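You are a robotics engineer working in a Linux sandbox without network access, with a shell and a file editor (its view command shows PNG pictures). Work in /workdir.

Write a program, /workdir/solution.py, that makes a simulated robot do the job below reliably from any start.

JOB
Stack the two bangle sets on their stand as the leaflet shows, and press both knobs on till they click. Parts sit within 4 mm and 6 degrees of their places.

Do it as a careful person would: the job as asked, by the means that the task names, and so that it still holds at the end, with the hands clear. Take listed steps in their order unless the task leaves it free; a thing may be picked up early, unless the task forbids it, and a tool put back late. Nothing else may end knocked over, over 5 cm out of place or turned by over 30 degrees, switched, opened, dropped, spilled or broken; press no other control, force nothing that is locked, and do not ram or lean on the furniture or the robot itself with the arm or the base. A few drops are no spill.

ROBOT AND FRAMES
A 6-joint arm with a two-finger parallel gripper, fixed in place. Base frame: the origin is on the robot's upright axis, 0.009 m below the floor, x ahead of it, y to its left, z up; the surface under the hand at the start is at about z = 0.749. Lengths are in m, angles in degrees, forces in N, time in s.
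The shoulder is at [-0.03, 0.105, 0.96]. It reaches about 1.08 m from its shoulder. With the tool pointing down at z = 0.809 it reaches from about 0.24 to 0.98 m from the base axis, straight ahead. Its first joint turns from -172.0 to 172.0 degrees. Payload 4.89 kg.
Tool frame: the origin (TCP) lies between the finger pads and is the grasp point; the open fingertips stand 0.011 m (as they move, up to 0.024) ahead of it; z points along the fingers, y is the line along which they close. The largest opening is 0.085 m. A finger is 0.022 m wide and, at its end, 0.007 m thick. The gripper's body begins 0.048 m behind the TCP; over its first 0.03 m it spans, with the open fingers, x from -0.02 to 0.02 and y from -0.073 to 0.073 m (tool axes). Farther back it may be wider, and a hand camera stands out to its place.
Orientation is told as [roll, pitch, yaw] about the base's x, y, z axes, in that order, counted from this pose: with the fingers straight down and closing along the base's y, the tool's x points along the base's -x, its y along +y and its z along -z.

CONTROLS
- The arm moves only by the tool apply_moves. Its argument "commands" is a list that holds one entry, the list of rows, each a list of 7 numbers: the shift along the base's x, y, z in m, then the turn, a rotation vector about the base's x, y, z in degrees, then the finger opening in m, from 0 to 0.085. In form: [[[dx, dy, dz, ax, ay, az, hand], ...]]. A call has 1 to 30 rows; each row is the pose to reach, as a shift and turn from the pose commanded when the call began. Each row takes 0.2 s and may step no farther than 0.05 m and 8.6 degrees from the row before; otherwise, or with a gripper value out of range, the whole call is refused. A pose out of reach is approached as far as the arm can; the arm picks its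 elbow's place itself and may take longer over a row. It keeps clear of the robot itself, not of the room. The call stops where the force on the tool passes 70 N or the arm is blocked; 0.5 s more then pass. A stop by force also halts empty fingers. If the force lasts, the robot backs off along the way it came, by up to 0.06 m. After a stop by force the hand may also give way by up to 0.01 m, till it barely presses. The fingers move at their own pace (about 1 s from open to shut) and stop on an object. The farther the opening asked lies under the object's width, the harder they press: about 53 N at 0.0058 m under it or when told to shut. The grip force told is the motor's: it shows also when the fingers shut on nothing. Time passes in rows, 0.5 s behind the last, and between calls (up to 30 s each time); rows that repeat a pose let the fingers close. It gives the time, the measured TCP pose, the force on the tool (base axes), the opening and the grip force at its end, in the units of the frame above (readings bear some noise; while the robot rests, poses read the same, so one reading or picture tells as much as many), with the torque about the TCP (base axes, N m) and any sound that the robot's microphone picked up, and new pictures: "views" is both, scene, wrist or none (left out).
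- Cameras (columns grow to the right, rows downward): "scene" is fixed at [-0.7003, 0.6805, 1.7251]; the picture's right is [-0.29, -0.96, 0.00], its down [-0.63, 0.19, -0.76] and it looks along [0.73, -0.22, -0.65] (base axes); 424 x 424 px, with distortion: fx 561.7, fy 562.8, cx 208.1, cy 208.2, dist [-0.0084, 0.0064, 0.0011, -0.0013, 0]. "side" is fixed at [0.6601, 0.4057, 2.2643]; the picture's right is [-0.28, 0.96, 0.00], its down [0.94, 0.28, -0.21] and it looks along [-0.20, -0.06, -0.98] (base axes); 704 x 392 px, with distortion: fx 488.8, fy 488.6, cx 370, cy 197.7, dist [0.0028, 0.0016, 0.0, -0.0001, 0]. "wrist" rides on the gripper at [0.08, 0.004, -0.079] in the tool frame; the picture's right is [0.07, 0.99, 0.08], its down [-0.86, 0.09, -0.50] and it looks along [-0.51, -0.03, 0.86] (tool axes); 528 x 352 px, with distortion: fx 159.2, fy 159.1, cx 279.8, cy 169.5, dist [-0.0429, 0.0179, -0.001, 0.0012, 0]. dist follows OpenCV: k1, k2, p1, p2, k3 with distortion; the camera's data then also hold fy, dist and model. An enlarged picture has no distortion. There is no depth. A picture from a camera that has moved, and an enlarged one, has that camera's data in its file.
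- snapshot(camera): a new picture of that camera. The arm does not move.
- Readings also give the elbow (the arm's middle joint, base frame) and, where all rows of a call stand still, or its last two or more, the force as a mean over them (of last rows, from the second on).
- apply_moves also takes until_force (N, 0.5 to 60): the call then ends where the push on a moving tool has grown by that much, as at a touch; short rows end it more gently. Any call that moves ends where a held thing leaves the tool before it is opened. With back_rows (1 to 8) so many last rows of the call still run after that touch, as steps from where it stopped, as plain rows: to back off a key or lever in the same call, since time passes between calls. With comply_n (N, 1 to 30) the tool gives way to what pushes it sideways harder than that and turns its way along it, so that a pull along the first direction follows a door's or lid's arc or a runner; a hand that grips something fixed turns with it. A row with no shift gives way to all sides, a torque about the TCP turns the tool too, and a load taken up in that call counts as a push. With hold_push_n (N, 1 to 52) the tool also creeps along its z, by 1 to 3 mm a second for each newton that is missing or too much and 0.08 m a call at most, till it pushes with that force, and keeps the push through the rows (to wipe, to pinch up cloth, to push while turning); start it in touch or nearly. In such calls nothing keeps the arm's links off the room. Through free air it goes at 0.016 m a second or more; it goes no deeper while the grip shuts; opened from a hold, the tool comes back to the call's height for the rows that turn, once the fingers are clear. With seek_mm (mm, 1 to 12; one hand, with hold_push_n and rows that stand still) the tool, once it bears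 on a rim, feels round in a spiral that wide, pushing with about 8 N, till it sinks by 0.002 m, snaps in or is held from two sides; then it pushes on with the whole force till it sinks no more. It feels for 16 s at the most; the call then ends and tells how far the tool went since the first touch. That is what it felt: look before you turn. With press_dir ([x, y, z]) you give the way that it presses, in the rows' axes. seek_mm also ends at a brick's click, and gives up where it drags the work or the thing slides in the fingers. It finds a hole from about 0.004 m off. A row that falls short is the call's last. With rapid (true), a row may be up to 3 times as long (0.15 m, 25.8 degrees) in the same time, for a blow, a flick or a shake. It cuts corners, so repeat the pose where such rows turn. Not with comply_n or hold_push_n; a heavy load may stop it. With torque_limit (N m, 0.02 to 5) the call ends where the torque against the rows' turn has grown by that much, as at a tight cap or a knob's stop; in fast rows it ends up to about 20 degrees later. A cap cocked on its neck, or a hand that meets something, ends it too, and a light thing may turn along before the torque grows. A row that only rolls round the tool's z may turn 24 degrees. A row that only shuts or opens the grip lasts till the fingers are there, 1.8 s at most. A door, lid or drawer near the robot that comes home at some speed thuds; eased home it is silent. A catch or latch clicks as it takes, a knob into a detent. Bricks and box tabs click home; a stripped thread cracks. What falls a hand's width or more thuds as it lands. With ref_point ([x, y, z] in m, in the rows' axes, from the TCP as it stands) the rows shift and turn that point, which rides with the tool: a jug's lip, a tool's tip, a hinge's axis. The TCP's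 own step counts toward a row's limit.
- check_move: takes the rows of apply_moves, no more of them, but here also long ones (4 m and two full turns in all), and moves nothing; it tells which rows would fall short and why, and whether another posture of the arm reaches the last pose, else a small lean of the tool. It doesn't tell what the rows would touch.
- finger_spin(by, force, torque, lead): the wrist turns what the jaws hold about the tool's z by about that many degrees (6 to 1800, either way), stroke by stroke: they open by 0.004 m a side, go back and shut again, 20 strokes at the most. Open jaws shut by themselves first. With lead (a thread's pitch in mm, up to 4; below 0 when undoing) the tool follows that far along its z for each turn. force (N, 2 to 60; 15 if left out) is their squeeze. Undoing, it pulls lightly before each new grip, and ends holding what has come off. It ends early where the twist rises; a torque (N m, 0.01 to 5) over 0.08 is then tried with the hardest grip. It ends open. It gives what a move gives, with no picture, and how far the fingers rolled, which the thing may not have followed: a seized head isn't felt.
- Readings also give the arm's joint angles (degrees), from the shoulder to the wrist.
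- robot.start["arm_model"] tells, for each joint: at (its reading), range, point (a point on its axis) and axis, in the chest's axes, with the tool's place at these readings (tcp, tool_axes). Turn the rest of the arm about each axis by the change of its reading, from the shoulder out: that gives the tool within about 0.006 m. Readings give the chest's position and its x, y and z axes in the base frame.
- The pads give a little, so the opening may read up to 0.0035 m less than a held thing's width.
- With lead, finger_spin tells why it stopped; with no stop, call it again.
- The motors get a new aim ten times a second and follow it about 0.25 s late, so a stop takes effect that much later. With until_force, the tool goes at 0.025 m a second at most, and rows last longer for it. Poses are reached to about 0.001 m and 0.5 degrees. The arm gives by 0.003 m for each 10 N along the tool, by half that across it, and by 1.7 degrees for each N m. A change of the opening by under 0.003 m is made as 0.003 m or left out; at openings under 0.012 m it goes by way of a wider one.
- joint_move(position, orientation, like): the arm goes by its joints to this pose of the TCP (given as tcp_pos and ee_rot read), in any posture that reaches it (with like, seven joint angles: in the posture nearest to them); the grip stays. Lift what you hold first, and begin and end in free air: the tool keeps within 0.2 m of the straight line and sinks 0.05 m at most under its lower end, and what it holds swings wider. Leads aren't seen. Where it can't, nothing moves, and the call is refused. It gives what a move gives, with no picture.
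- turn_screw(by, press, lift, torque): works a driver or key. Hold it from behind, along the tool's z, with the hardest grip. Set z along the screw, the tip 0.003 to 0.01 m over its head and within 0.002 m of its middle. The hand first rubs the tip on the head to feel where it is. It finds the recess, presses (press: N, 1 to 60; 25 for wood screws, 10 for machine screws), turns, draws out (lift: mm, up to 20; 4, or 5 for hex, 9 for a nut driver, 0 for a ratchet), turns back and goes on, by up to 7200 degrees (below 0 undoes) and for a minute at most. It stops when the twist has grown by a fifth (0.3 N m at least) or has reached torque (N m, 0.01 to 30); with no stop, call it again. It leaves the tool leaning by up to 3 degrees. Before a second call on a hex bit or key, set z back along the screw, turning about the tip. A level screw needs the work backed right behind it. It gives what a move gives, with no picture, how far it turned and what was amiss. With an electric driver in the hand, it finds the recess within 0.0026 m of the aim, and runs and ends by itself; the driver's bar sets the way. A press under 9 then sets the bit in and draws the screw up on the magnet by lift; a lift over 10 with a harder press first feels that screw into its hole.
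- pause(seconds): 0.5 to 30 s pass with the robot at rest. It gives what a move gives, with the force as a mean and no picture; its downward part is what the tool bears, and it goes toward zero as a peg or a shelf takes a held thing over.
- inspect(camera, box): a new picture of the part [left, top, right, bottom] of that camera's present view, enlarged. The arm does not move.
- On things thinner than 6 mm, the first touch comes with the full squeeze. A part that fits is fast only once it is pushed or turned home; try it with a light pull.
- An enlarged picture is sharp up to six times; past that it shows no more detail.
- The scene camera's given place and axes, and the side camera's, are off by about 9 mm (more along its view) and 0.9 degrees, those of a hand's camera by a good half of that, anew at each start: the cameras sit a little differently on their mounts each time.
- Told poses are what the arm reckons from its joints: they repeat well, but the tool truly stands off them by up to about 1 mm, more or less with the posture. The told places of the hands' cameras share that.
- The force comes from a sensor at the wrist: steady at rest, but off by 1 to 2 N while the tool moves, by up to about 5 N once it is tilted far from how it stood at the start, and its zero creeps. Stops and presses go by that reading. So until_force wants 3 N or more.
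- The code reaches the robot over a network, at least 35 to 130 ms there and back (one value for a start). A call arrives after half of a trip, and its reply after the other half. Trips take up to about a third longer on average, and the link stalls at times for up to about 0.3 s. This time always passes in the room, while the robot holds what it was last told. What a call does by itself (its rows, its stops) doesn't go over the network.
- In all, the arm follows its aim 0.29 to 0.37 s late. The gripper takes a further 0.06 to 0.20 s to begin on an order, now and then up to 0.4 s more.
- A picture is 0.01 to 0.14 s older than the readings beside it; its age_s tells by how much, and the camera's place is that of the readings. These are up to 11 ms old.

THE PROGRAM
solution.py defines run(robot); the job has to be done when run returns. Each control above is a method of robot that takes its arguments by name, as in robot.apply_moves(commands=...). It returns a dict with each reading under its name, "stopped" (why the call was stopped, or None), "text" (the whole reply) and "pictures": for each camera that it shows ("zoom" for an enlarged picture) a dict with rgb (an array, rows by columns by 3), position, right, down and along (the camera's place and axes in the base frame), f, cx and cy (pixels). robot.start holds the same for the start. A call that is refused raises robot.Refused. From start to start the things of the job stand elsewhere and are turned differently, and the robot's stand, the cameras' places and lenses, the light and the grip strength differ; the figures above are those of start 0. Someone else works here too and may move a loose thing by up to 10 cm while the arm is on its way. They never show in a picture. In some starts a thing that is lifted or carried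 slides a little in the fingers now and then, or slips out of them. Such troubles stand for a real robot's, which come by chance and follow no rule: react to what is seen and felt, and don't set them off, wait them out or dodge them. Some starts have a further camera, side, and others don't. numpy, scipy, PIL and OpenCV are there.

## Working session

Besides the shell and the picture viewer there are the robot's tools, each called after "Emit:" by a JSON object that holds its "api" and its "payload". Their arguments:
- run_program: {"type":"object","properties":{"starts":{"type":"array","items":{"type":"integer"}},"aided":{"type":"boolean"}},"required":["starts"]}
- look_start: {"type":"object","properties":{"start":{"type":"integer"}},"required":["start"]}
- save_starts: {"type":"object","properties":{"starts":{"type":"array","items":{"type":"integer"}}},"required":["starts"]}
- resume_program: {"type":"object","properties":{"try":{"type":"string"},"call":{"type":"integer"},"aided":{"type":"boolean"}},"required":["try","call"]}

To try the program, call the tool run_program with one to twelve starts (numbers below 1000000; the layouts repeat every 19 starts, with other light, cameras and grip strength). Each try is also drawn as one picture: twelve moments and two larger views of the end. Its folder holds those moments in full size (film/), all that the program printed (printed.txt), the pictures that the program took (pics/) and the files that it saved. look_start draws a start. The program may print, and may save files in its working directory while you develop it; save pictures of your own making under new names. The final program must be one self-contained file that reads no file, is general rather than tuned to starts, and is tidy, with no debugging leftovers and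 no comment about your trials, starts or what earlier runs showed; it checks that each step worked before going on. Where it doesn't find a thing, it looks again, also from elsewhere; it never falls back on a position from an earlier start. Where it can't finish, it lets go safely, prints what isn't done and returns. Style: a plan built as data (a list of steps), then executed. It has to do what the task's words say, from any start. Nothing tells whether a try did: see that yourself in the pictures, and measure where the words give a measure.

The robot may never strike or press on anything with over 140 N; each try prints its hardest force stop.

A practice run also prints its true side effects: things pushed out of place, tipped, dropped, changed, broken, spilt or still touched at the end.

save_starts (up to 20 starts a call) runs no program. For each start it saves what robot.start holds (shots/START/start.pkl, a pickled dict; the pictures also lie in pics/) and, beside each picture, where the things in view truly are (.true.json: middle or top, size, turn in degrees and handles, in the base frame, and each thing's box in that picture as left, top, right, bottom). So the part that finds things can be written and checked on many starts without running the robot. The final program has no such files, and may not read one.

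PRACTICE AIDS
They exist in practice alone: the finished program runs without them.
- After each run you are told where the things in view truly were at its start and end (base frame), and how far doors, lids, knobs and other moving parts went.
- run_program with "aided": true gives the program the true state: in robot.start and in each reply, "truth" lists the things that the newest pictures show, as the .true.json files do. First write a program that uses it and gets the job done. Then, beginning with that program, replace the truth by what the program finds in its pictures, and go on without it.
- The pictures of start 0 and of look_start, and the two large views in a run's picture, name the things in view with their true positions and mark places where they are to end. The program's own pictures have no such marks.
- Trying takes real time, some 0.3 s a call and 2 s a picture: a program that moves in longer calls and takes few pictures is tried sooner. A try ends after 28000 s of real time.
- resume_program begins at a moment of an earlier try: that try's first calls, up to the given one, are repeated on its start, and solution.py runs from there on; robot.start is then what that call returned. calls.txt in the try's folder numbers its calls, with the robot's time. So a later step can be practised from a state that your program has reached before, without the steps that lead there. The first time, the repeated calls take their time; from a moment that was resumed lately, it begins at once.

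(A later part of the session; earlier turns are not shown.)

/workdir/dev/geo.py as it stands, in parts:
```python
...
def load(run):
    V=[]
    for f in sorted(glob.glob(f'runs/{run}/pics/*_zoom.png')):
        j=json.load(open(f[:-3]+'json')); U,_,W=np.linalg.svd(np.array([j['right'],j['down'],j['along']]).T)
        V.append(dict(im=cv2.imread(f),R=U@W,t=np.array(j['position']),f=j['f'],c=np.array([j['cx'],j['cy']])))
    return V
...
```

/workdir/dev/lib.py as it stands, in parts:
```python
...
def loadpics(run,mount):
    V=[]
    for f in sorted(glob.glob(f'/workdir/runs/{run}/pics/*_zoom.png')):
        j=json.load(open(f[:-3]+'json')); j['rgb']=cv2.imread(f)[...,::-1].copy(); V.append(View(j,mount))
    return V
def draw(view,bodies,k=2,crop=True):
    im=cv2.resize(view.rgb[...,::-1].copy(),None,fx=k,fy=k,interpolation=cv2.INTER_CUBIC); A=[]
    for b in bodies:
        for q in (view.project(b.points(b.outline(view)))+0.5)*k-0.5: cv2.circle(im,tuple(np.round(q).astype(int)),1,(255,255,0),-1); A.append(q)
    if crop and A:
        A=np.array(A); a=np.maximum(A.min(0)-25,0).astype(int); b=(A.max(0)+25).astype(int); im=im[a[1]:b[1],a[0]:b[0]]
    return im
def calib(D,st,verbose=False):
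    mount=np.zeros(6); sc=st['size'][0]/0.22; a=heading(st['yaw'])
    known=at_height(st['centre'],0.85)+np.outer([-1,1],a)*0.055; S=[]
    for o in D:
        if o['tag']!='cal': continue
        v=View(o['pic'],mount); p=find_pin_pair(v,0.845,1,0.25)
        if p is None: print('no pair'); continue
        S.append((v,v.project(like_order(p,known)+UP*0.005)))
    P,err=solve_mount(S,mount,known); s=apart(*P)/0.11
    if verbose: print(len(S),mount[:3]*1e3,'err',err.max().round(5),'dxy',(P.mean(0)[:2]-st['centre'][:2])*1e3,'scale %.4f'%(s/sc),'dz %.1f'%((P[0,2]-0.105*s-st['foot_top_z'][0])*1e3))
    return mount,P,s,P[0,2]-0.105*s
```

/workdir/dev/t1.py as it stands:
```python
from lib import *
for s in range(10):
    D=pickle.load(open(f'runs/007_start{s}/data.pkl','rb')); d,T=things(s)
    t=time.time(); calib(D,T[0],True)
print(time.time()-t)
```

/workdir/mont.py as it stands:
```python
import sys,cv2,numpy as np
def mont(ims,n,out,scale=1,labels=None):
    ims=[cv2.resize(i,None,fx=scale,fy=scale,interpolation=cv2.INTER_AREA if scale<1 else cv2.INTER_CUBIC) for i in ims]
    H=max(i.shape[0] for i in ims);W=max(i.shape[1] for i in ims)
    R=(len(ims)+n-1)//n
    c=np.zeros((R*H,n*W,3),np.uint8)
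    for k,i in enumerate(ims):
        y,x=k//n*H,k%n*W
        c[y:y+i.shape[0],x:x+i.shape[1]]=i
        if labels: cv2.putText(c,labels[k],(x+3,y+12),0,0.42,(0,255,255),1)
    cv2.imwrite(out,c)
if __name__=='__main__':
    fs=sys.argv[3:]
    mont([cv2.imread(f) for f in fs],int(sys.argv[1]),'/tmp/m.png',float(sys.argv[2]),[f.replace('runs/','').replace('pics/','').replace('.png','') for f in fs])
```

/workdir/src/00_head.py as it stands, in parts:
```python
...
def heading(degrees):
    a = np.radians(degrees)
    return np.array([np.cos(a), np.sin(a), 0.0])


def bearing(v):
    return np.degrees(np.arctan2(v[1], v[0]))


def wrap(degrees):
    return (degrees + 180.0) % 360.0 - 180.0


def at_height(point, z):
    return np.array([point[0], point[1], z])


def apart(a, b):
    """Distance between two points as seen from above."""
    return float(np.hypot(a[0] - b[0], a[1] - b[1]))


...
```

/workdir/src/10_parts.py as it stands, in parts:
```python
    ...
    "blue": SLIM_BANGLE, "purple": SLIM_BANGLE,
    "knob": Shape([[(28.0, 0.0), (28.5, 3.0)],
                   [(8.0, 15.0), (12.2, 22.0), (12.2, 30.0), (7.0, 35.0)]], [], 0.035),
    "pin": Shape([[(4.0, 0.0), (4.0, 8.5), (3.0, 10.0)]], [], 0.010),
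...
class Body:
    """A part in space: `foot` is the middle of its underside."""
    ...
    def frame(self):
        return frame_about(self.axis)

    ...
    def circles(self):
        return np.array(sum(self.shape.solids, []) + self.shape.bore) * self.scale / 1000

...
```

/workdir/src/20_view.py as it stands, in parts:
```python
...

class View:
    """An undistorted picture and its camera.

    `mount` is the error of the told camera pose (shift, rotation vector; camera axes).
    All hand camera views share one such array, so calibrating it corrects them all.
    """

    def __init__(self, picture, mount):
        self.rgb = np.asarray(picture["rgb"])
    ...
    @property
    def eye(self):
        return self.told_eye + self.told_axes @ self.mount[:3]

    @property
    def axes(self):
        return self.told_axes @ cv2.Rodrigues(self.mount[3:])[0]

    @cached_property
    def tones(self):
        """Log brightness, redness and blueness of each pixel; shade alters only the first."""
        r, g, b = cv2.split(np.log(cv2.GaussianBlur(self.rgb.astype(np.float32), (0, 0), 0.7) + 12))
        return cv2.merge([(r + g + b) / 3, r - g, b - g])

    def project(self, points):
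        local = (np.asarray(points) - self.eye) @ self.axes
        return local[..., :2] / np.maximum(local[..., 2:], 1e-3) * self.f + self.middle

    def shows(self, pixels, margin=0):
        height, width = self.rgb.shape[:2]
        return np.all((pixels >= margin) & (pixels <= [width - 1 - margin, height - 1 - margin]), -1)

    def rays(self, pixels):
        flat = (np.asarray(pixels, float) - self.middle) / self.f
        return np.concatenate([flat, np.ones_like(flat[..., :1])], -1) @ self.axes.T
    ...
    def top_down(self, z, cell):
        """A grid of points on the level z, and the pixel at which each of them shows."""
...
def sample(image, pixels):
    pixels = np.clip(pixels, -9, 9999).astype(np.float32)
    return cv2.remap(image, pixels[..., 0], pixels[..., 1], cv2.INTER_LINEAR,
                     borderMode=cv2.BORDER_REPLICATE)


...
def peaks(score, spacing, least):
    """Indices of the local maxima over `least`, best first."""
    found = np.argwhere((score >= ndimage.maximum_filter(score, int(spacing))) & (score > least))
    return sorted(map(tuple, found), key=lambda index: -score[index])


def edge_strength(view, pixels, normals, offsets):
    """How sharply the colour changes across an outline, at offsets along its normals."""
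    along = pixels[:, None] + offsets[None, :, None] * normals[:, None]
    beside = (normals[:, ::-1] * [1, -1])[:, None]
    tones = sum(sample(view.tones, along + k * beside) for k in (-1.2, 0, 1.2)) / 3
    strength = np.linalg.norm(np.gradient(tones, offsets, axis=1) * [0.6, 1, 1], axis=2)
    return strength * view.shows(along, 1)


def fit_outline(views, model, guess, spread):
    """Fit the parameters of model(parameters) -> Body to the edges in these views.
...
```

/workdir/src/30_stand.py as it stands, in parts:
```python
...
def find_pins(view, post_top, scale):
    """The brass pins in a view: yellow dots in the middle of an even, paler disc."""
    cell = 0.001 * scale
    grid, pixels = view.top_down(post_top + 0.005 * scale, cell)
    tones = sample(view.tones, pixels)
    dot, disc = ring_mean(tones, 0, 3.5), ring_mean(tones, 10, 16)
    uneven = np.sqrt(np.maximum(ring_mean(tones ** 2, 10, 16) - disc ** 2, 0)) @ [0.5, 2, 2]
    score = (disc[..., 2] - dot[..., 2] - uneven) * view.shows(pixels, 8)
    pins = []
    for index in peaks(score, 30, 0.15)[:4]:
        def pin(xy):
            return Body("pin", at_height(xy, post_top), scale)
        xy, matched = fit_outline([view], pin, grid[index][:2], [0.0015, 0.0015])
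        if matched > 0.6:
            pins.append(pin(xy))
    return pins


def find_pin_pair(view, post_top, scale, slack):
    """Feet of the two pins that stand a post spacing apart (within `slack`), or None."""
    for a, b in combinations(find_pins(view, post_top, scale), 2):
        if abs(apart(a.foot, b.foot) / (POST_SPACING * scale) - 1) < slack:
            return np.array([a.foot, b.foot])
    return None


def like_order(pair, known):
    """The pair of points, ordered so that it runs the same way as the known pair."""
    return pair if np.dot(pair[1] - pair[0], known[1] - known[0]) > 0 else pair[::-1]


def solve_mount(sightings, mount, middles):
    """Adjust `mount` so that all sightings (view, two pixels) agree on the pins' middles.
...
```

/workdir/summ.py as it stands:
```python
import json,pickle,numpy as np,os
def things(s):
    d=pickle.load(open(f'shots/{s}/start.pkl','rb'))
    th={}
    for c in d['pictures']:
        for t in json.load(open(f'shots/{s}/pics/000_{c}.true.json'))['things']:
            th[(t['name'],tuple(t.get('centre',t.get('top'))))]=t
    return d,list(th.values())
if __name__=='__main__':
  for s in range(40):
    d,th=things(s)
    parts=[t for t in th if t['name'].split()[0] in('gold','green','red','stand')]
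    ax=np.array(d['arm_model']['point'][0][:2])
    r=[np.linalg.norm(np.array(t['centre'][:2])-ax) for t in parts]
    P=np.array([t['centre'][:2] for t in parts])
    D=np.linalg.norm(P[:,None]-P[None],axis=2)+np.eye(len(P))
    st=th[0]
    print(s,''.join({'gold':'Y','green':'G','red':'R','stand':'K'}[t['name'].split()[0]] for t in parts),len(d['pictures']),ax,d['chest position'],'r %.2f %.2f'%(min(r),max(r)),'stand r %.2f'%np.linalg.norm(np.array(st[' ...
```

View /tmp/m.png

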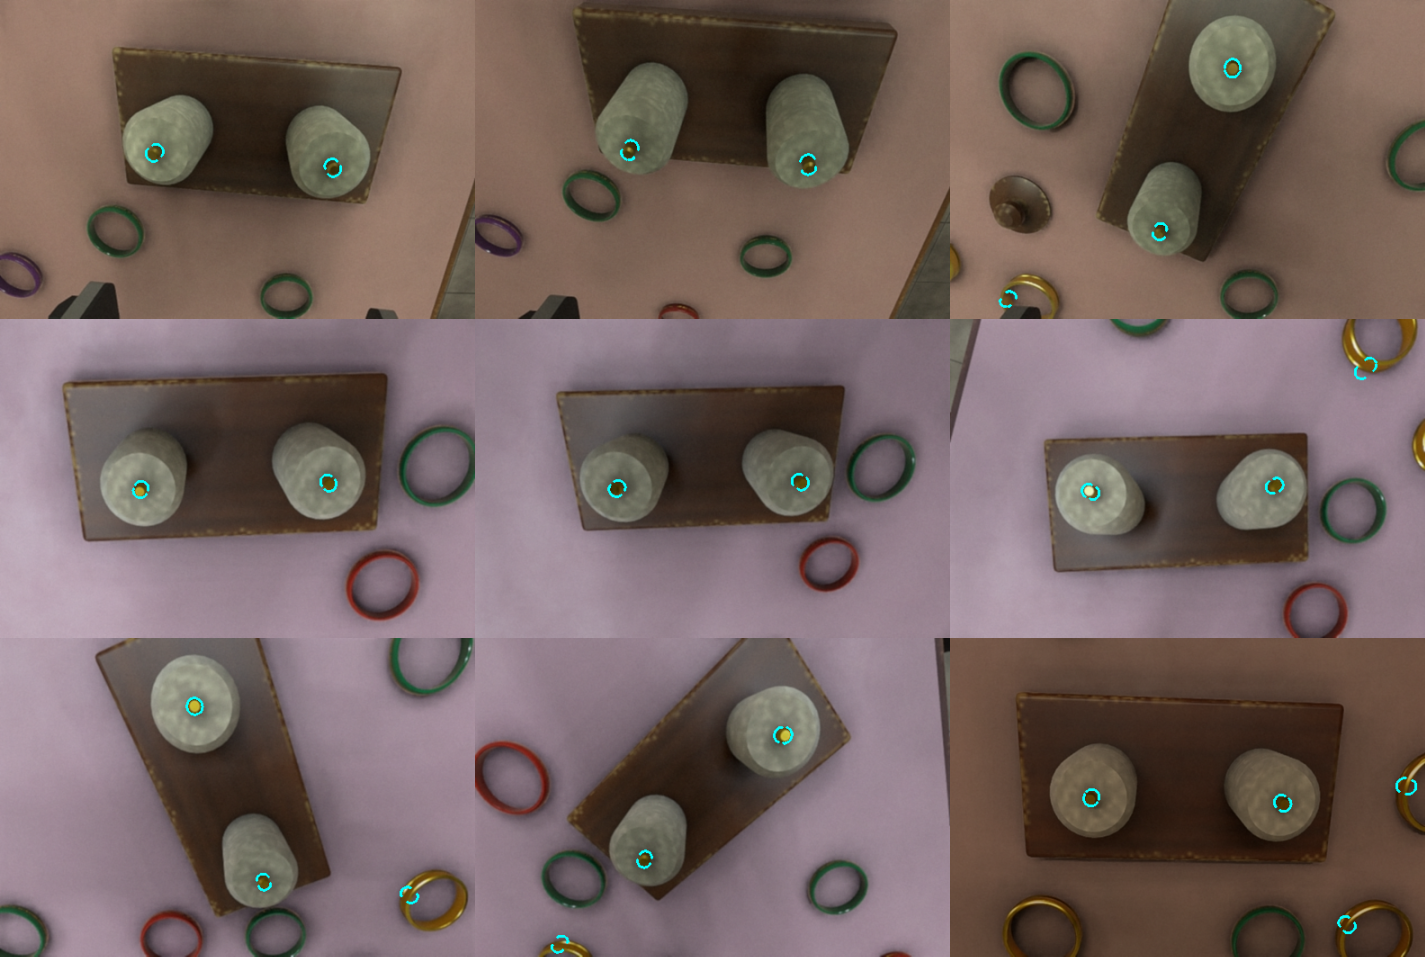

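```bash
cd /workdir; python3 - <<'E'
s=open('src/20_view.py').read()
s=s.replace('''    @cached_property
    def tones(self):
        """Log brightness, redness and blueness of each pixel; shade alters only the first."""
        r, g, b = cv2.split(np.log(cv2.GaussianBlur(self.rgb.astype(np.float32), (0, 0), 0.7) + 12))
        return cv2.merge([(r + g + b) / 3, r - g, b - g])
''','''    @cached_property
    def colours(self):
        return cv2.GaussianBlur(self.rgb.astype(np.float32), (0, 0), 0.7) + 12

    @cached_property
    def tones(self):
        """Log brightness, redness and blueness of each pixel; shade alters only the first."""
        return np.log(self.colours) @ TONES
''')
s=s.replace('''class View:''','''TONES = np.array([[1 / 3, 1, 0], [1 / 3, -1, -1], [1 / 3, 0, 1]], np.float32)


class View:''')
s=s.replace('''    tones = sum(sample(view.tones, along + k * beside) for k in (-1.2, 0, 1.2)) / 3
    strength = np.linalg.norm(np.gradient(tones, offsets, axis=1) * [0.6, 1, 1], axis=2)
    return strength * view.shows(along, 1)
''','''    colours = sum(sample(view.colours, along + k * beside) for k in (-1.2, 0, 1.2))
    change = np.gradient(colours, offsets, axis=1) / ndimage.uniform_filter1d(colours, 49, axis=1)
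    return np.linalg.norm(change @ TONES * [0.7, 1, 1], axis=2) * view.shows(along, 1)
''')
open('src/20_view.py','w').write(s)
s=open('src/30_stand.py').read()
a=s.index('    score = (disc'); b=s.index('def find_pin_pair')
s=s[:a]+'''    score = (disc[..., 2] - dot[..., 2] - uneven) * (uneven < 0.3) * view.shows(pixels, 8)

    def pin(x):
        return Body("pin", at_height(x, post_top + 0.005 * (scale - x[2])), x[2])

    fits = [fit_outline([view], pin, [*grid[index][:2], scale], [0.0015, 0.0015, 0.12])
            for index in peaks(score, 30, 0.1)[:4]]
    return [at_height(x, post_top) for x, matched in fits if matched > 0.6]


'''+s[b:]
s=s.replace("apart(a.foot, b.foot)","apart(a, b)").replace("np.array([a.foot, b.foot])","np.array([a, b])").replace('"""The brass pins in a view:','"""Feet of the brass pins in a view:')
open('src/30_stand.py','w').write(s)
E
python3 dev/t1.py
cat > dev/t3.py <<'E'
from lib import *
d,T=things(11); st=T[0]; sc=st['size'][0]/0.22; z0=0.745
mount=np.zeros(6); V=loadpics('005_start11',mount); W=loadpics('006_start11',mount)
known=at_height(st['centre'],0.85)+np.outer([-1,1],heading(st['yaw']))*0.055; S=[]
for v in V[:10]:
    p=find_pin_pair(v,0.845,1,0.25)
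    if p is not None: S.append((v,v.project(like_order(p,known)+UP*0.005)))
def res(x):
    mount[:]=x[:6]; P=np.r_[x[6:8],z0+0.105*sc]+np.outer([-1,1],heading(x[8]))*0.055*sc
    return np.concatenate([(v.project(P)-q).ravel() for v,q in S])
r=least_squares(res,np.r_[mount,st['centre'][:2],st['yaw']],x_scale=[1e-3]*8+[1]); res(r.x); print(len(S),r.x,r.fun.std()); np.save('/tmp/mount11.npy',mount)
ims=[]
for k,t,vs in [('gold',T[1],[V[10],V[11],W[0]]),('red',T[5],[V[12],V[13],W[10]]),('knob',T[11],[V[14],V[15],W[25]])]:
    m=lambda x:Body(k,np.array(x[:3]),x[3])
    x,q=fit_outline(vs,m,[*t['centre'][:2],z0,sc],[0.004,0.004,0.002,0.03]); print(k,(x[:3]-[*t['centre'][:2],z0])*1e3,x[3]/sc,q)
    ims+=[draw(v,[m(x)],2 if i<2 else 3) for i,v in enumerate(vs)]
mont(ims,3,'/tmp/m.png',0.9)
E
python3 dev/t3.py
```

```text
6 [-2.0275 -0.6069  2.6642] err 0.00066 dxy [-0.058   0.0088] scale 1.0002 dz -0.7
6 [-3.8775  7.3265  2.5998] err 0.00018 dxy [ 0.0689 -0.3851] scale 1.0016 dz -0.1
6 [-0.7698  2.9043  1.4116] err 0.00097 dxy [-0.0707 -0.0861] scale 0.9983 dz -0.1
6 [ 2.2184  8.1882 10.6596] err 0.00053 dxy [ 0.7915 -0.8545] scale 0.9931 dz 0.5
6 [ 2.3716  4.5295 -4.5992] err 0.00035 dxy [0.0211 0.0592] scale 0.9999 dz -0.6
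6 [3.6314 4.0751 5.2192] err 0.00024 dxy [-0.1381  0.5352] scale 1.0004 dz 0.2
6 [ 0.7456 -1.9114 17.2199] err 0.00018 dxy [-0.6285 -0.2909] scale 0.9976 dz 0.2
6 [ 1.4841 -1.4635 -6.1115] err 0.00034 dxy [ 0.6428 -0.6997] scale 1.0006 dz -1.0
6 [-0.563  -3.5969  7.5804] err 0.00036 dxy [-0.4108  0.6359] scale 0.9989 dz -0.4
6 [ 1.2075 -0.8813  2.7169] err 0.00049 dxy [0.4    0.2848] scale 1.0016 dz 0.9
0.3714418411254883
10 [   0.0017    0.0067    0.008    -0.0044   -0.0027    0.0006    0.3868    0.4629 -140.4167] 0.4684970704959831
gold [0.5579 0.044  0.4277] 1.000266350064827 0.9258064516129032
red [ 0.486  -0.1287  0.6137] 0.9952129957555554 0.9383414801091426
knob [0.3792 1.0941 0.0842] 1.0168302739626376 0.7448311283651277
```

View /tmp/m.png

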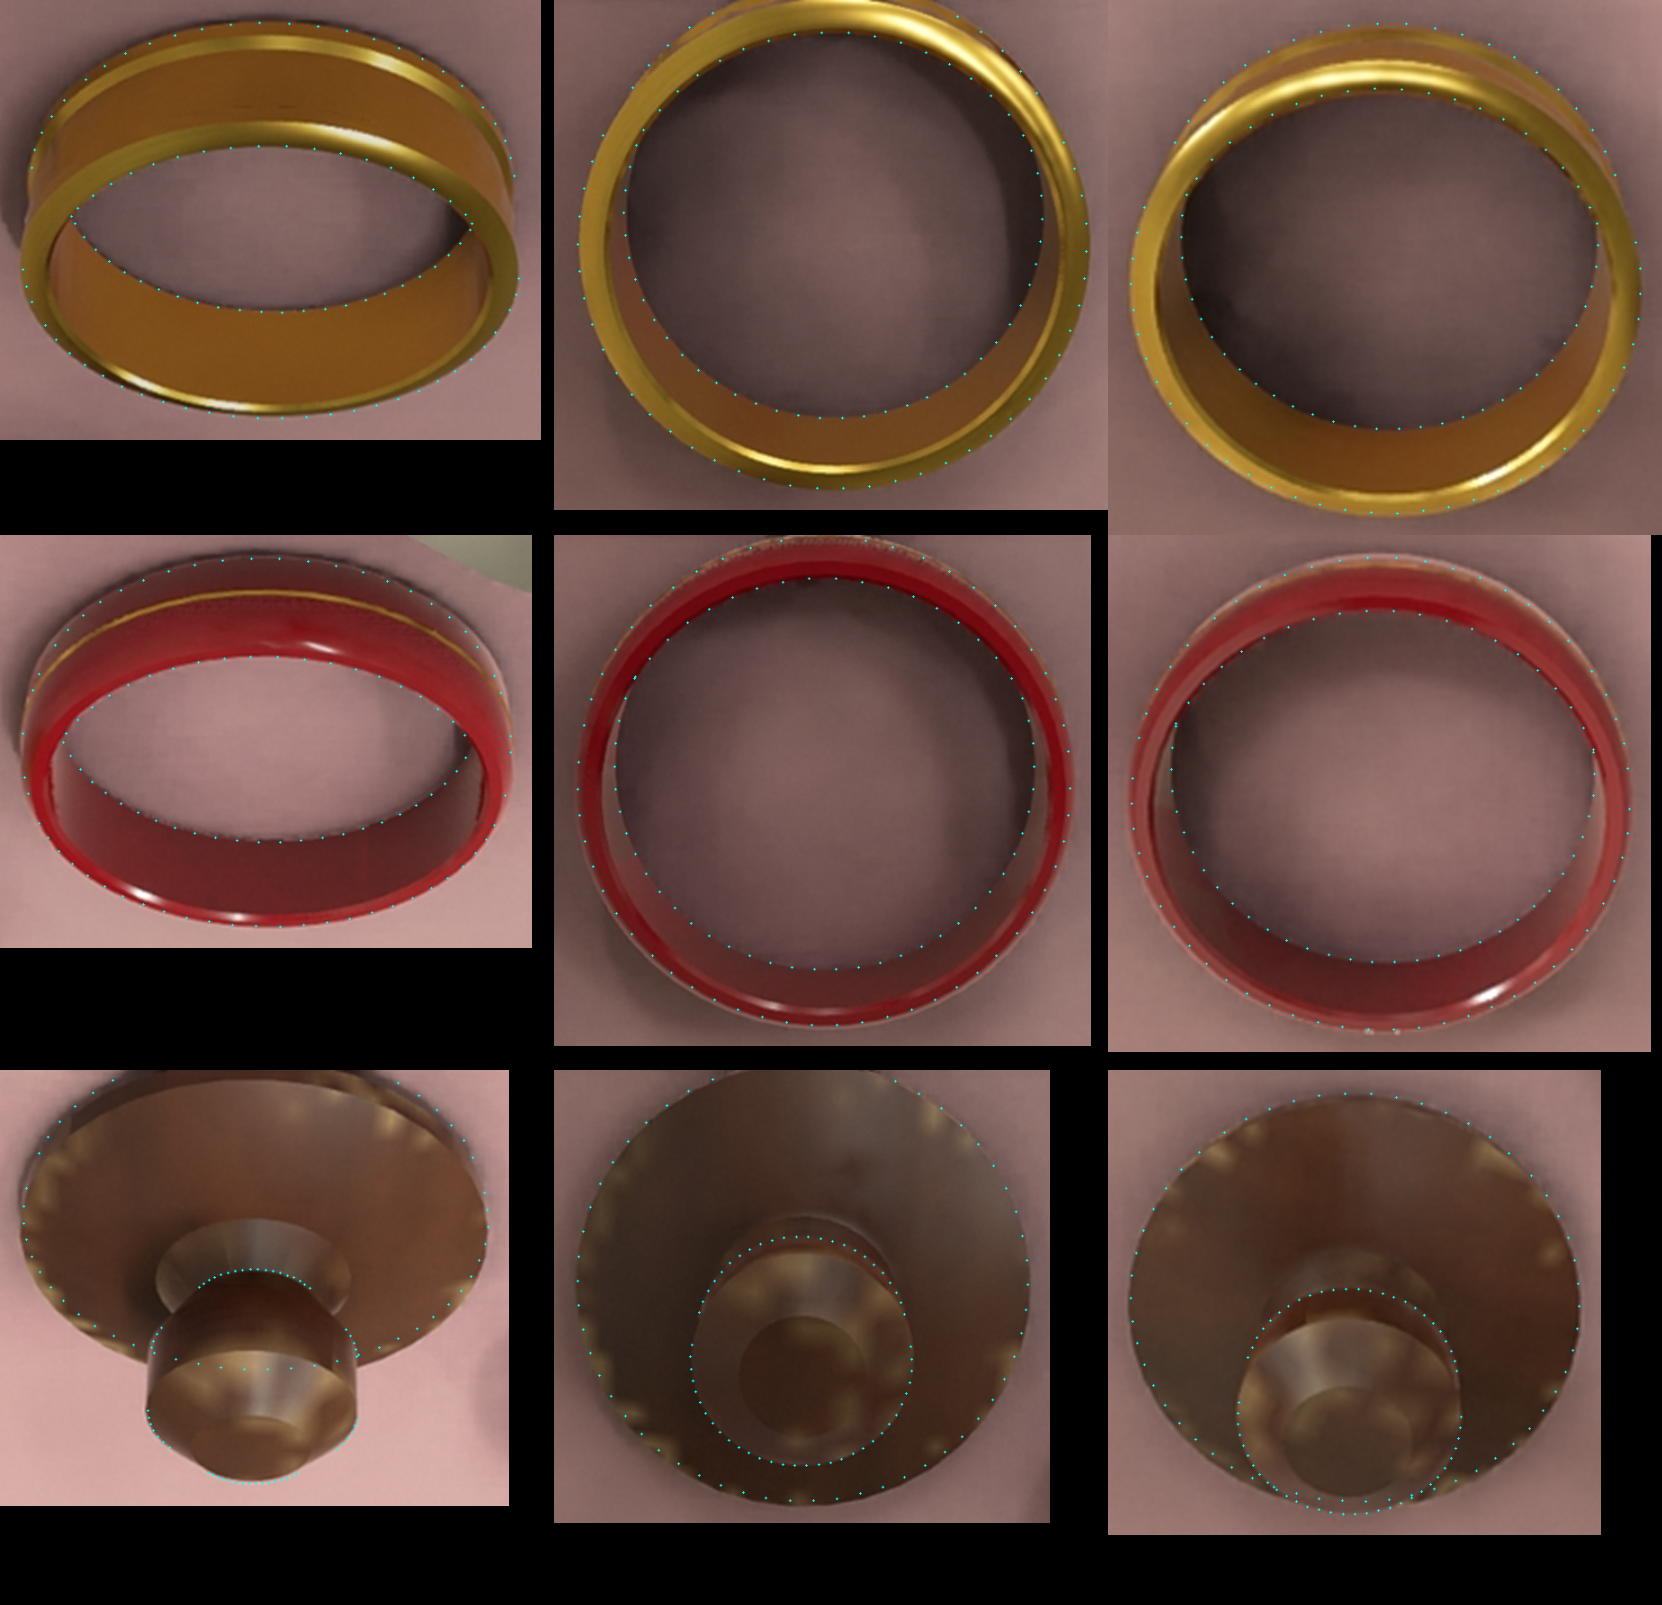

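```bash
cd /workdir; python3 - <<'E'
s=open('src/30_stand.py').read()
a=s.index('    def pin(x):'); b=s.index('def find_pin_pair')
s=s[:a]+'''    def pin(xy):
        return Body("pin", at_height(xy, post_top), scale)

    return [pin(fit_outline([view], pin, grid[index][:2], [0.0012, 0.0012])[0]).foot
            for index in peaks(score, 30, 0.1)[:4]]


'''+s[b:]
open('src/30_stand.py','w').write(s)
s=open('dev/lib.py').read()
a=s.index("    for o in D:"); b=s.index("    if verbose")
s=s[:a]+'''    P=known; s=1
    for _ in range(2):
      S=[]
      for o in D:
        if o['tag']!='cal': continue
        v=View(o['pic'],mount); p=find_pin_pair(v,P[0,2]-0.005*s,s,0.25)
        if p is None: print('no pair'); continue
        S.append((v,v.project(like_order(p,known)+UP*0.005*s)))
      P,err=solve_mount(S,mount,known); s=apart(*P)/0.11
'''+s[b:]
open('dev/lib.py','w').write(s)
E
python3 dev/t1.py
cat > dev/t4.py <<'E'
from lib import *
d,T=things(11); st=T[0]; sc=st['size'][0]/0.22; z0=0.7454
mount=np.load('/tmp/mount11.npy'); V=loadpics('005_start11',mount); W=loadpics('006_start11',mount)
class B2(Body):
    @property
    def shape(self): return self.sh
def m(x):
    b=B2('knob',np.r_[x[:2],z0],sc); b.sh=Shape([[(x[2],0),(x[3],x[4])],[(x[5],x[6]),(x[7],x[8]),(x[7],x[9]),(x[10],35)],[(x[10],35)],[(x[7],x[9])]],[],0.035); return b
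vs=[V[14],V[15],W[25]]
x=[0.2074,0.537,27,28.5,3.5,8,15,12.3,22,30,7]
for i in range(2):
  x,q=fit_outline(vs,m,x,[0.0005,0.0005,1,0.5,1,0.5,1,0.3,1,0.7,0.5]); print(x,q)
mont([draw(v,[m(x)],2 if i<2 else 3) for i,v in enumerate(vs)],3,'/tmp/m.png',0.9)
E
python3 dev/t4.py
cat > dev/t5.py <<'E'
from lib import *
def smooth_regions(view):
    t=cv2.GaussianBlur(view.tones,(0,0),0.8)*np.float32([0.5,1,1])
    g=np.sqrt(sum((np.gradient(t,axis=k)**2).sum(2) for k in(0,1)))
    return g
ims=[]
for s in range(10):
    D=pickle.load(open(f'runs/007_start{s}/data.pkl','rb'))
    for i in (1,8):
        v=View(D[i]['pic'],np.zeros(6)); g=smooth_regions(v)
        im=v.rgb[...,::-1].copy(); im[g>0.009]=(0,255,255); im[g>0.014]=(0,0,255); im[g>0.02]=(255,0,0); ims.append(im)
mont(ims,4,'/tmp/m2.png',0.8)
E
python3 dev/t5.py
```

```text
6 [-2.0168 -0.6152  2.4965] err 0.00068 dxy [-0.069   0.0244] scale 1.0008 dz -0.8
6 [-3.8553  7.2603  2.6599] err 0.00016 dxy [ 0.0727 -0.3726] scale 1.0012 dz -0.1
6 [-0.8455  3.1086  1.4997] err 0.00026 dxy [ 0.1161 -0.0019] scale 0.9980 dz -0.0
6 [2.0986 8.9239 9.3225] err 0.0003 dxy [ 0.7937 -0.8161] scale 1.0006 dz -0.3
6 [ 2.1356  4.0435 -3.0413] err 0.00029 dxy [-0.1162 -0.074 ] scale 0.9942 dz 0.2
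6 [3.7546 3.8752 5.2622] err 0.00024 dxy [-0.2565  0.5133] scale 1.0002 dz 0.2
6 [ 0.7551 -1.9512 17.2889] err 0.00019 dxy [-0.6271 -0.2891] scale 0.9973 dz 0.2
6 [ 1.8988 -1.6802 -5.0443] err 0.00038 dxy [ 0.5555 -0.6857] scale 0.9953 dz -0.1
6 [-0.5729 -3.6733  7.7045] err 0.00035 dxy [-0.4168  0.6319] scale 0.9983 dz -0.4
6 [ 1.2187 -0.8964  2.7512] err 0.00028 dxy [0.3633 0.2768] scale 1.0012 dz 0.9
0.643303632736206
[ 0.2074  0.537  28.0554 28.8824  4.9712  7.931  15.0167 12.4911 22.3007 30.0208  6.9553] 0.8914471024472981
[ 0.2074  0.537  28.4355 28.8572  5.0499  8.0541 15.1674 12.4909 22.293  30.0187  6.9544] 0.8988845705584985
```

View /tmp/m2.png

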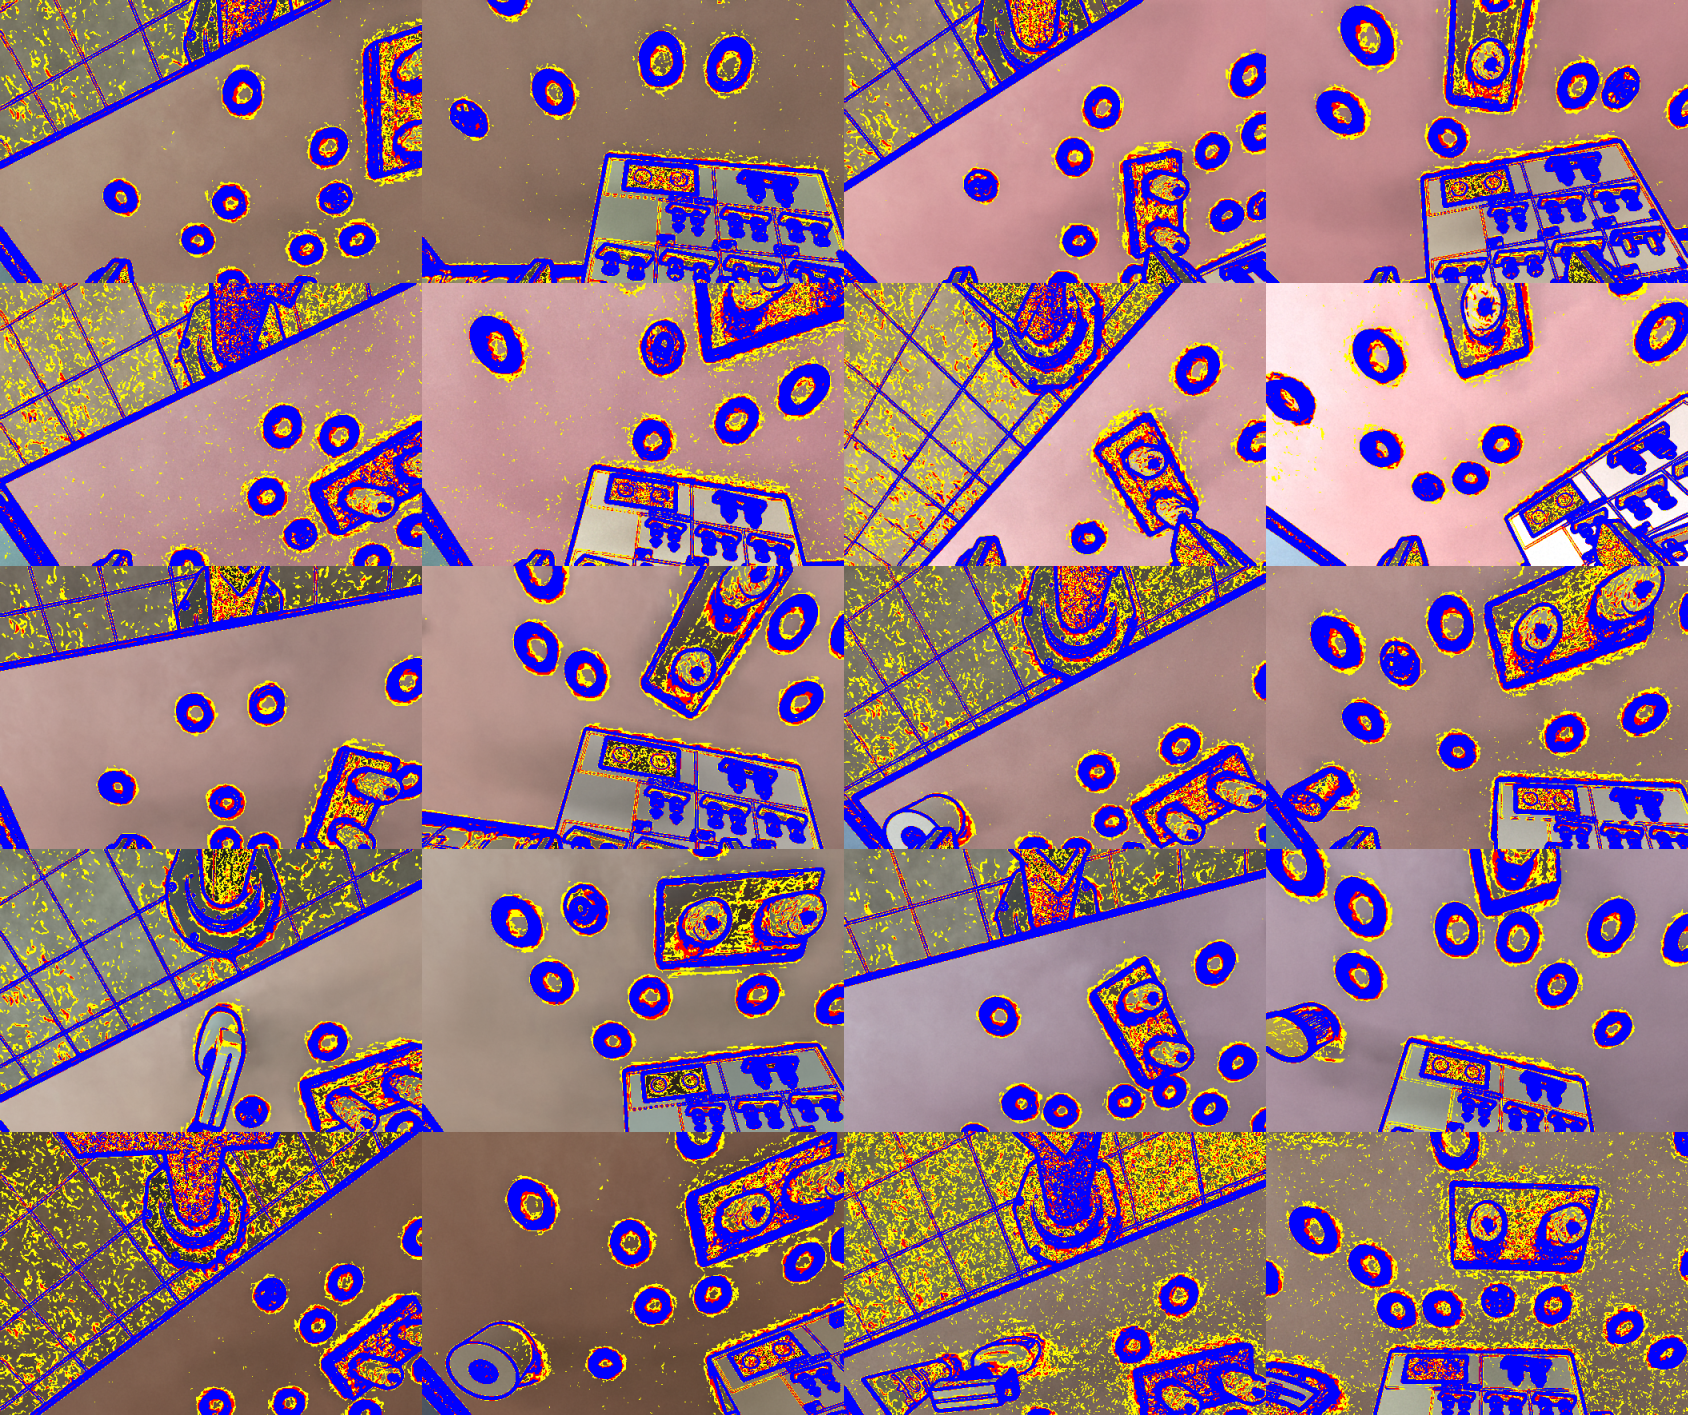

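```bash
cd /workdir; python3 - <<'E'
s=open('src/10_parts.py').read()
s=s.replace("[(28.0, 0.0), (28.5, 3.0)]","[(28.5, 0.0), (28.7, 5.0)]").replace("(12.2, 22.0), (12.2, 30.0)","(12.5, 22.0), (12.5, 30.0)")
open('src/10_parts.py','w').write(s)
E
cat > src/40_loose.py <<'E'
# ---------------------------------------------------------------- finding loose parts

# Hue (degrees, in the redness-blueness plane, against the posts' cream) of each bangle.
HUES = {"red": 12, "gold": -68, "green": -165, "blue": 108, "purple": 62}


def round_things(view, level, scale):
    """Places on a level round which the picture's edges run in part-sized circles."""
    cell = 0.0015 * scale
    grid, pixels = view.top_down(level + 0.006 * scale, cell)
    blur = max(0.4 * cell * view.f / (view.eye[2] - level), 0.3)
    tones = sample(cv2.GaussianBlur(view.tones, (0, 0), blur), pixels) * np.float32([0.7, 1, 1])
    slope = np.gradient(tones, axis=0) + 1j * np.gradient(tones, axis=1)
    grain = (slope ** 2).sum(2) / ((np.abs(slope) ** 2).sum(2) + 0.04 ** 2) * view.shows(pixels, 1)
    span = np.arange(-23, 24)
    offset = span[:, None] + 1j * span[None, :]
    band = (np.abs(offset) > 15) & (np.abs(offset) < 22)
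    kernel = band * np.exp(2j * np.angle(offset)) / band.sum()
    score = sum(cv2.filter2D(part(grain), -1, part(kernel), borderType=cv2.BORDER_CONSTANT)
                for part in (np.real, np.imag))
    return [at_height(grid[index], level) for index in peaks(score, 21, 0.27)[:24]]


def tones_round(view, body, radius, heights):
    """Tones seen on circles (mm at scale 1) round a body's axis."""
    angles = np.linspace(0, 2 * np.pi, 40, endpoint=False)
    local = np.array([[radius * np.cos(a), radius * np.sin(a), z] for z in heights for a in angles])
    pixels = view.project(body.foot + local @ body.frame.T * body.scale / 1000)
    return sample(view.tones, pixels[None])[0]


def wall_tint(view, body, white):
    """Redness and blueness of the more deeply coloured half of a bangle's wall."""
    tints = tones_round(view, body, 27.7, (7, 11))[:, 1:] - white
    depth = np.linalg.norm(tints, axis=1)
    return np.median(tints[depth >= np.median(depth)], 0)


E
cat > dev/t6.py <<'E'
from lib import *
R=[]
for s in range(10):
    D=pickle.load(open(f'runs/007_start{s}/data.pkl','rb')); d,T=things(s)
    mount,P,sc,z0=calib(D,T[0])
    TT={(t['name'],tuple(np.round(t['centre'],2))):t for o in D for t in o['truth'] if t['name'].endswith(('bangle','knob'))}.values()
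    v=View([o for o in D if o['tag']=='cal'][1]['pic'],mount)
    white=np.median(np.vstack([tones_round(v,Body('pin',p-UP*0.005*sc,sc),14,(0,)) for p in P]),0)[1:]
    print(s,white)
    for i,o in enumerate(D):
        v=View(o['pic'],mount); C=round_things(v,z0,sc); hit=set()
        for c in C:
            t=min(TT,key=lambda t:apart(t['centre'],c)); e=apart(t['centre'],c); name=t['name'] if e<0.012 else 'none'
            if e<0.012: hit.add(id(t))
            F={k:fit_outline([v],lambda x:Body(k,at_height(x,z0),sc),c[:2],[0.006,0.006]) for k in('gold','red','knob')}
            k={'gold bangle':'gold','stand knob':'knob'}.get(name,'red'); b=Body(k,at_height(F[k][0],z0),sc)
            R.append(dict(s=s,i=i,name=name,e=e,e2=apart(F[k][0],t['centre']),m=[F[k][1] for k in F],tint=wall_tint(v,b,white),white=white,inner=np.median(tones_round(v,b,17,(7,)),0)-np.median(tones_round(v,b,45,(3,)),0),it=np.median(tones_round(v,b,17,(7,)),0)[1:]-white,inside=v.shows(v.project(c+np.array([[.03,0,0],[-.03,0,0],[0,.03,0],[0,-.03,0]])),4).all()))
        for t in TT:
            if not any(apart(t['centre'],c)<0.012 for c in C) and v.shows(v.project(np.array(t['centre'])),25): print('  miss',i,t['name'],v.project(np.array(t['centre'])).round())
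pickle.dump(R,open('/tmp/R.pkl','wb'))
E
cat > dev/t7.py <<'E'
from lib import *
R=pickle.load(open('/tmp/R.pkl','rb')); np.set_printoptions(precision=2)
pc=lambda a:np.percentile(a,[0,5,50,95,100])
for n in sorted({r['name'] for r in R}):
    Q=[r for r in R if r['name']==n and r['inside']]
    print(n,len(Q),'e',pc([r['e']*1e3 for r in Q]),'e2',pc([r['e2']*1e3 for r in Q]))
    print('   m',*[pc([r['m'][k] for r in Q]) for k in range(3)])
    h0=HUES.get(n.split()[0],0)
    print('   hue',pc([h0+wrap(bearing(r['tint'])-h0) for r in Q]),'depth',pc([np.linalg.norm(r['tint']) for r in Q]))
    print('   inner',*[pc([r['inner'][k] for r in Q]) for k in range(3)],' it',*[pc([r['it'][k] for r in Q]) for k in range(2)])
E
time python3 dev/t6.py; python3 dev/t7.py
```

```text
0 [-0.0244 -0.2079]
1 [ 0.1074 -0.1632]
2 [ 0.0805 -0.1688]
3 [ 0.0808 -0.0762]
4 [ 0.0399 -0.0985]
  miss 11 purple bangle [442. 150.]
5 [ 0.0381 -0.1385]
6 [-0.0438 -0.1272]
7 [-0.0043 -0.1315]
8 [ 0.1254 -0.234 ]
9 [ 0.0195 -0.1762]
blue bangle 44 e [ 0.47  0.78  3.59  8.07 11.1 ] e2 [0.27 0.41 1.86 5.89 6.76]
   m [0.59 0.66 0.91 1.   1.  ] [0.91 0.93 1.   1.   1.  ] [0.48 0.51 0.65 0.72 0.74]
   hue [ 83.83  89.8   97.36 113.2  122.01] depth [0.46 0.5  0.66 0.79 0.82]
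   inner [-0.36 -0.33 -0.28 -0.23 -0.22] [-0.03 -0.02 -0.01 -0.    0.  ] [0.01 0.01 0.02 0.04 0.07]  it [0.12 0.12 0.16 0.2  0.21] [0.07 0.08 0.12 0.23 0.24]
gold bangle 182 e [ 0.18  0.86  3.45  9.39 11.54] e2 [0.2  0.44 1.58 4.76 7.65]
   m [0.83 0.94 0.99 1.   1.  ] [0.64 0.8  0.98 1.   1.  ] [0.38 0.46 0.64 0.72 0.76]
   hue [-74.03 -71.74 -65.14 -48.56 -46.67] depth [0.33 0.4  0.66 1.15 1.25]
   inner [-0.5  -0.41 -0.31 -0.26 -0.23] [-0.03 -0.02 -0.01  0.01  0.03] [-0.12 -0.02  0.    0.02  0.02]  it [0.11 0.13 0.16 0.21 0.22] [-0.03  0.04  0.09  0.21  0.22]
green bangle 191 e [0.11 0.75 2.45 7.28 8.85] e2 [0.15 0.37 1.76 5.58 8.41]
   m [0.47 0.55 0.9  1.   1.  ] [0.56 0.9  0.99 1.   1.  ] [0.41 0.51 0.64 0.73 0.76]
   hue [-236.61 -161.39 -147.91 -137.46 -120.54] depth [0.11 0.19 0.44 0.69 0.9 ]
   inner [-0.37 -0.32 -0.25 -0.21  0.04] [-0.1  -0.03 -0.01 -0.01  0.  ] [-0.03 -0.01  0.    0.01  0.02]  it [0.02 0.11 0.14 0.2  0.21] [-0.    0.04  0.09  0.21  0.21]
none 319 e [ 12.43  80.09 123.97 276.43 636.1 ] e2 [  3.66  80.59 124.14 272.54 634.51]
   m [0.26 0.32 0.44 0.68 0.97] [0.27 0.32 0.45 0.68 1.  ] [0.18 0.29 0.46 0.73 0.85]
   hue [-56.52 -25.1   25.25 110.05 165.58] depth [0.01 0.02 0.06 0.33 0.96]
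   inner [-2.03 -1.17  0.48  0.87  0.97] [-0.63 -0.31 -0.18  0.23  0.33] [-0.53 -0.13 -0.02  0.15  0.5 ]  it [-0.63 -0.01  0.    0.23  0.37] [-0.33 -0.03  0.01  0.09  0.76]
purple bangle 34 e [ 0.19  0.55  3.19  9.48 11.99] e2 [0.57 0.63 1.92 6.54 9.72]
   m [0.68 0.73 0.91 1.   1.  ] [0.94 0.97 1.   1.   1.  ] [0.46 0.52 0.68 0.76 0.76]
   hue [49.28 50.42 53.56 56.45 57.56] depth [0.49 0.54 0.7  0.91 0.93]
   inner [-0.39 -0.33 -0.27 -0.23 -0.21] [-0.01 -0.01  0.    0.01  0.02] [0.01 0.01 0.02 0.05 0.06]  it [0.14 0.15 0.17 0.22 0.23] [0.05 0.05 0.1  0.24 0.26]
red bangle 94 e [0.32 0.82 2.37 6.   8.25] e2 [0.19 0.41 1.47 5.8  8.01]
   m [0.52 0.63 0.92 1.   1.  ] [0.85 0.93 1.   1.   1.  ] [0.36 0.48 0.65 0.73 0.75]
   hue [-5.   -3.58  6.74 25.79 27.07] depth [0.45 0.57 0.85 1.27 1.57]
   inner [-0.36 -0.32 -0.25 -0.19 -0.14] [-0.04 -0.01  0.01  0.03  0.11] [-0.02  0.    0.01  0.01  0.02]  it [0.11 0.14 0.18 0.23 0.24] [0.04 0.04 0.11 0.23 0.23]
stand knob 74 e [0.51 0.91 2.64 5.58 6.77] e2 [0.05 0.46 1.51 4.89 5.27]
   m [0.44 0.49 0.63 0.72 0.78] [0.48 0.52 0.64 0.72 0.76] [0.73 0.85 0.93 1.   1.  ]
   hue [-35.45 -23.82  -4.39  27.22  31.21] depth [0.18 0.21 0.25 0.38 0.48]
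   inner [-1.09 -1.04 -0.86 -0.73 -0.7 ] [-0.02  0.01  0.11  0.25  0.27] [-0.45 -0.34 -0.16 -0.09 -0.03]  it [0.19 0.22 0.28 0.42 0.46] [-0.28 -0.23 -0.06  0.04  0.08]
real	0m41.636s
user	0m40.559s
sys	0m1.145s
```

```bash
cd /workdir; cat > dev/t8.py <<'E'
from lib import *
V=loadpics('002_start0',np.zeros(6))
C=[np.array([(186,490),(492,288),(372,16),(21,183)])/1.2-0.1,(np.array([(1430,24),(937,197),(1000,435),(1599,216)])-[845,0])/1.2]
ims=[]
for v,c in zip(V,C):
    def corners(x):
        u=heading(x[2]); w=np.cross(UP,u)*np.cos(x[5])+UP*np.sin(x[5]); o=np.r_[x[:2],0.75]
        return np.array([o-u*x[3]/2,o+u*x[3]/2,o+u*x[3]/2+w*x[4],o-u*x[3]/2+w*x[4]])
    r=least_squares(lambda x:(v.project(corners(x))-c).ravel(),[0.6,0.53,-55,0.41,0.29,1.08]); print(r.x,r.x[4]/r.x[3],np.degrees(r.x[5]),r.fun.std())
    H=cv2.getPerspectiveTransform(np.float32(c),np.float32([(0,707),(1000,707),(1000,0),(0,0)]))
    im=cv2.warpPerspective(v.rgb[...,::-1].copy(),H,(1000,707),flags=cv2.INTER_CUBIC); ims.append(im)
mont(ims,1,'/tmp/m.png',1)
E
python3 dev/t8.py
```

```text
[  0.6269   0.5447 -55.1367   0.4146   0.2967   1.069 ] 0.7156827584612916 61.2515732717211 0.36342666970170107
[  0.5807   0.5234 -54.5069   0.4089   0.2913   1.0299] 0.7125720681759959 59.00863560302774 0.5332150183067359
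```

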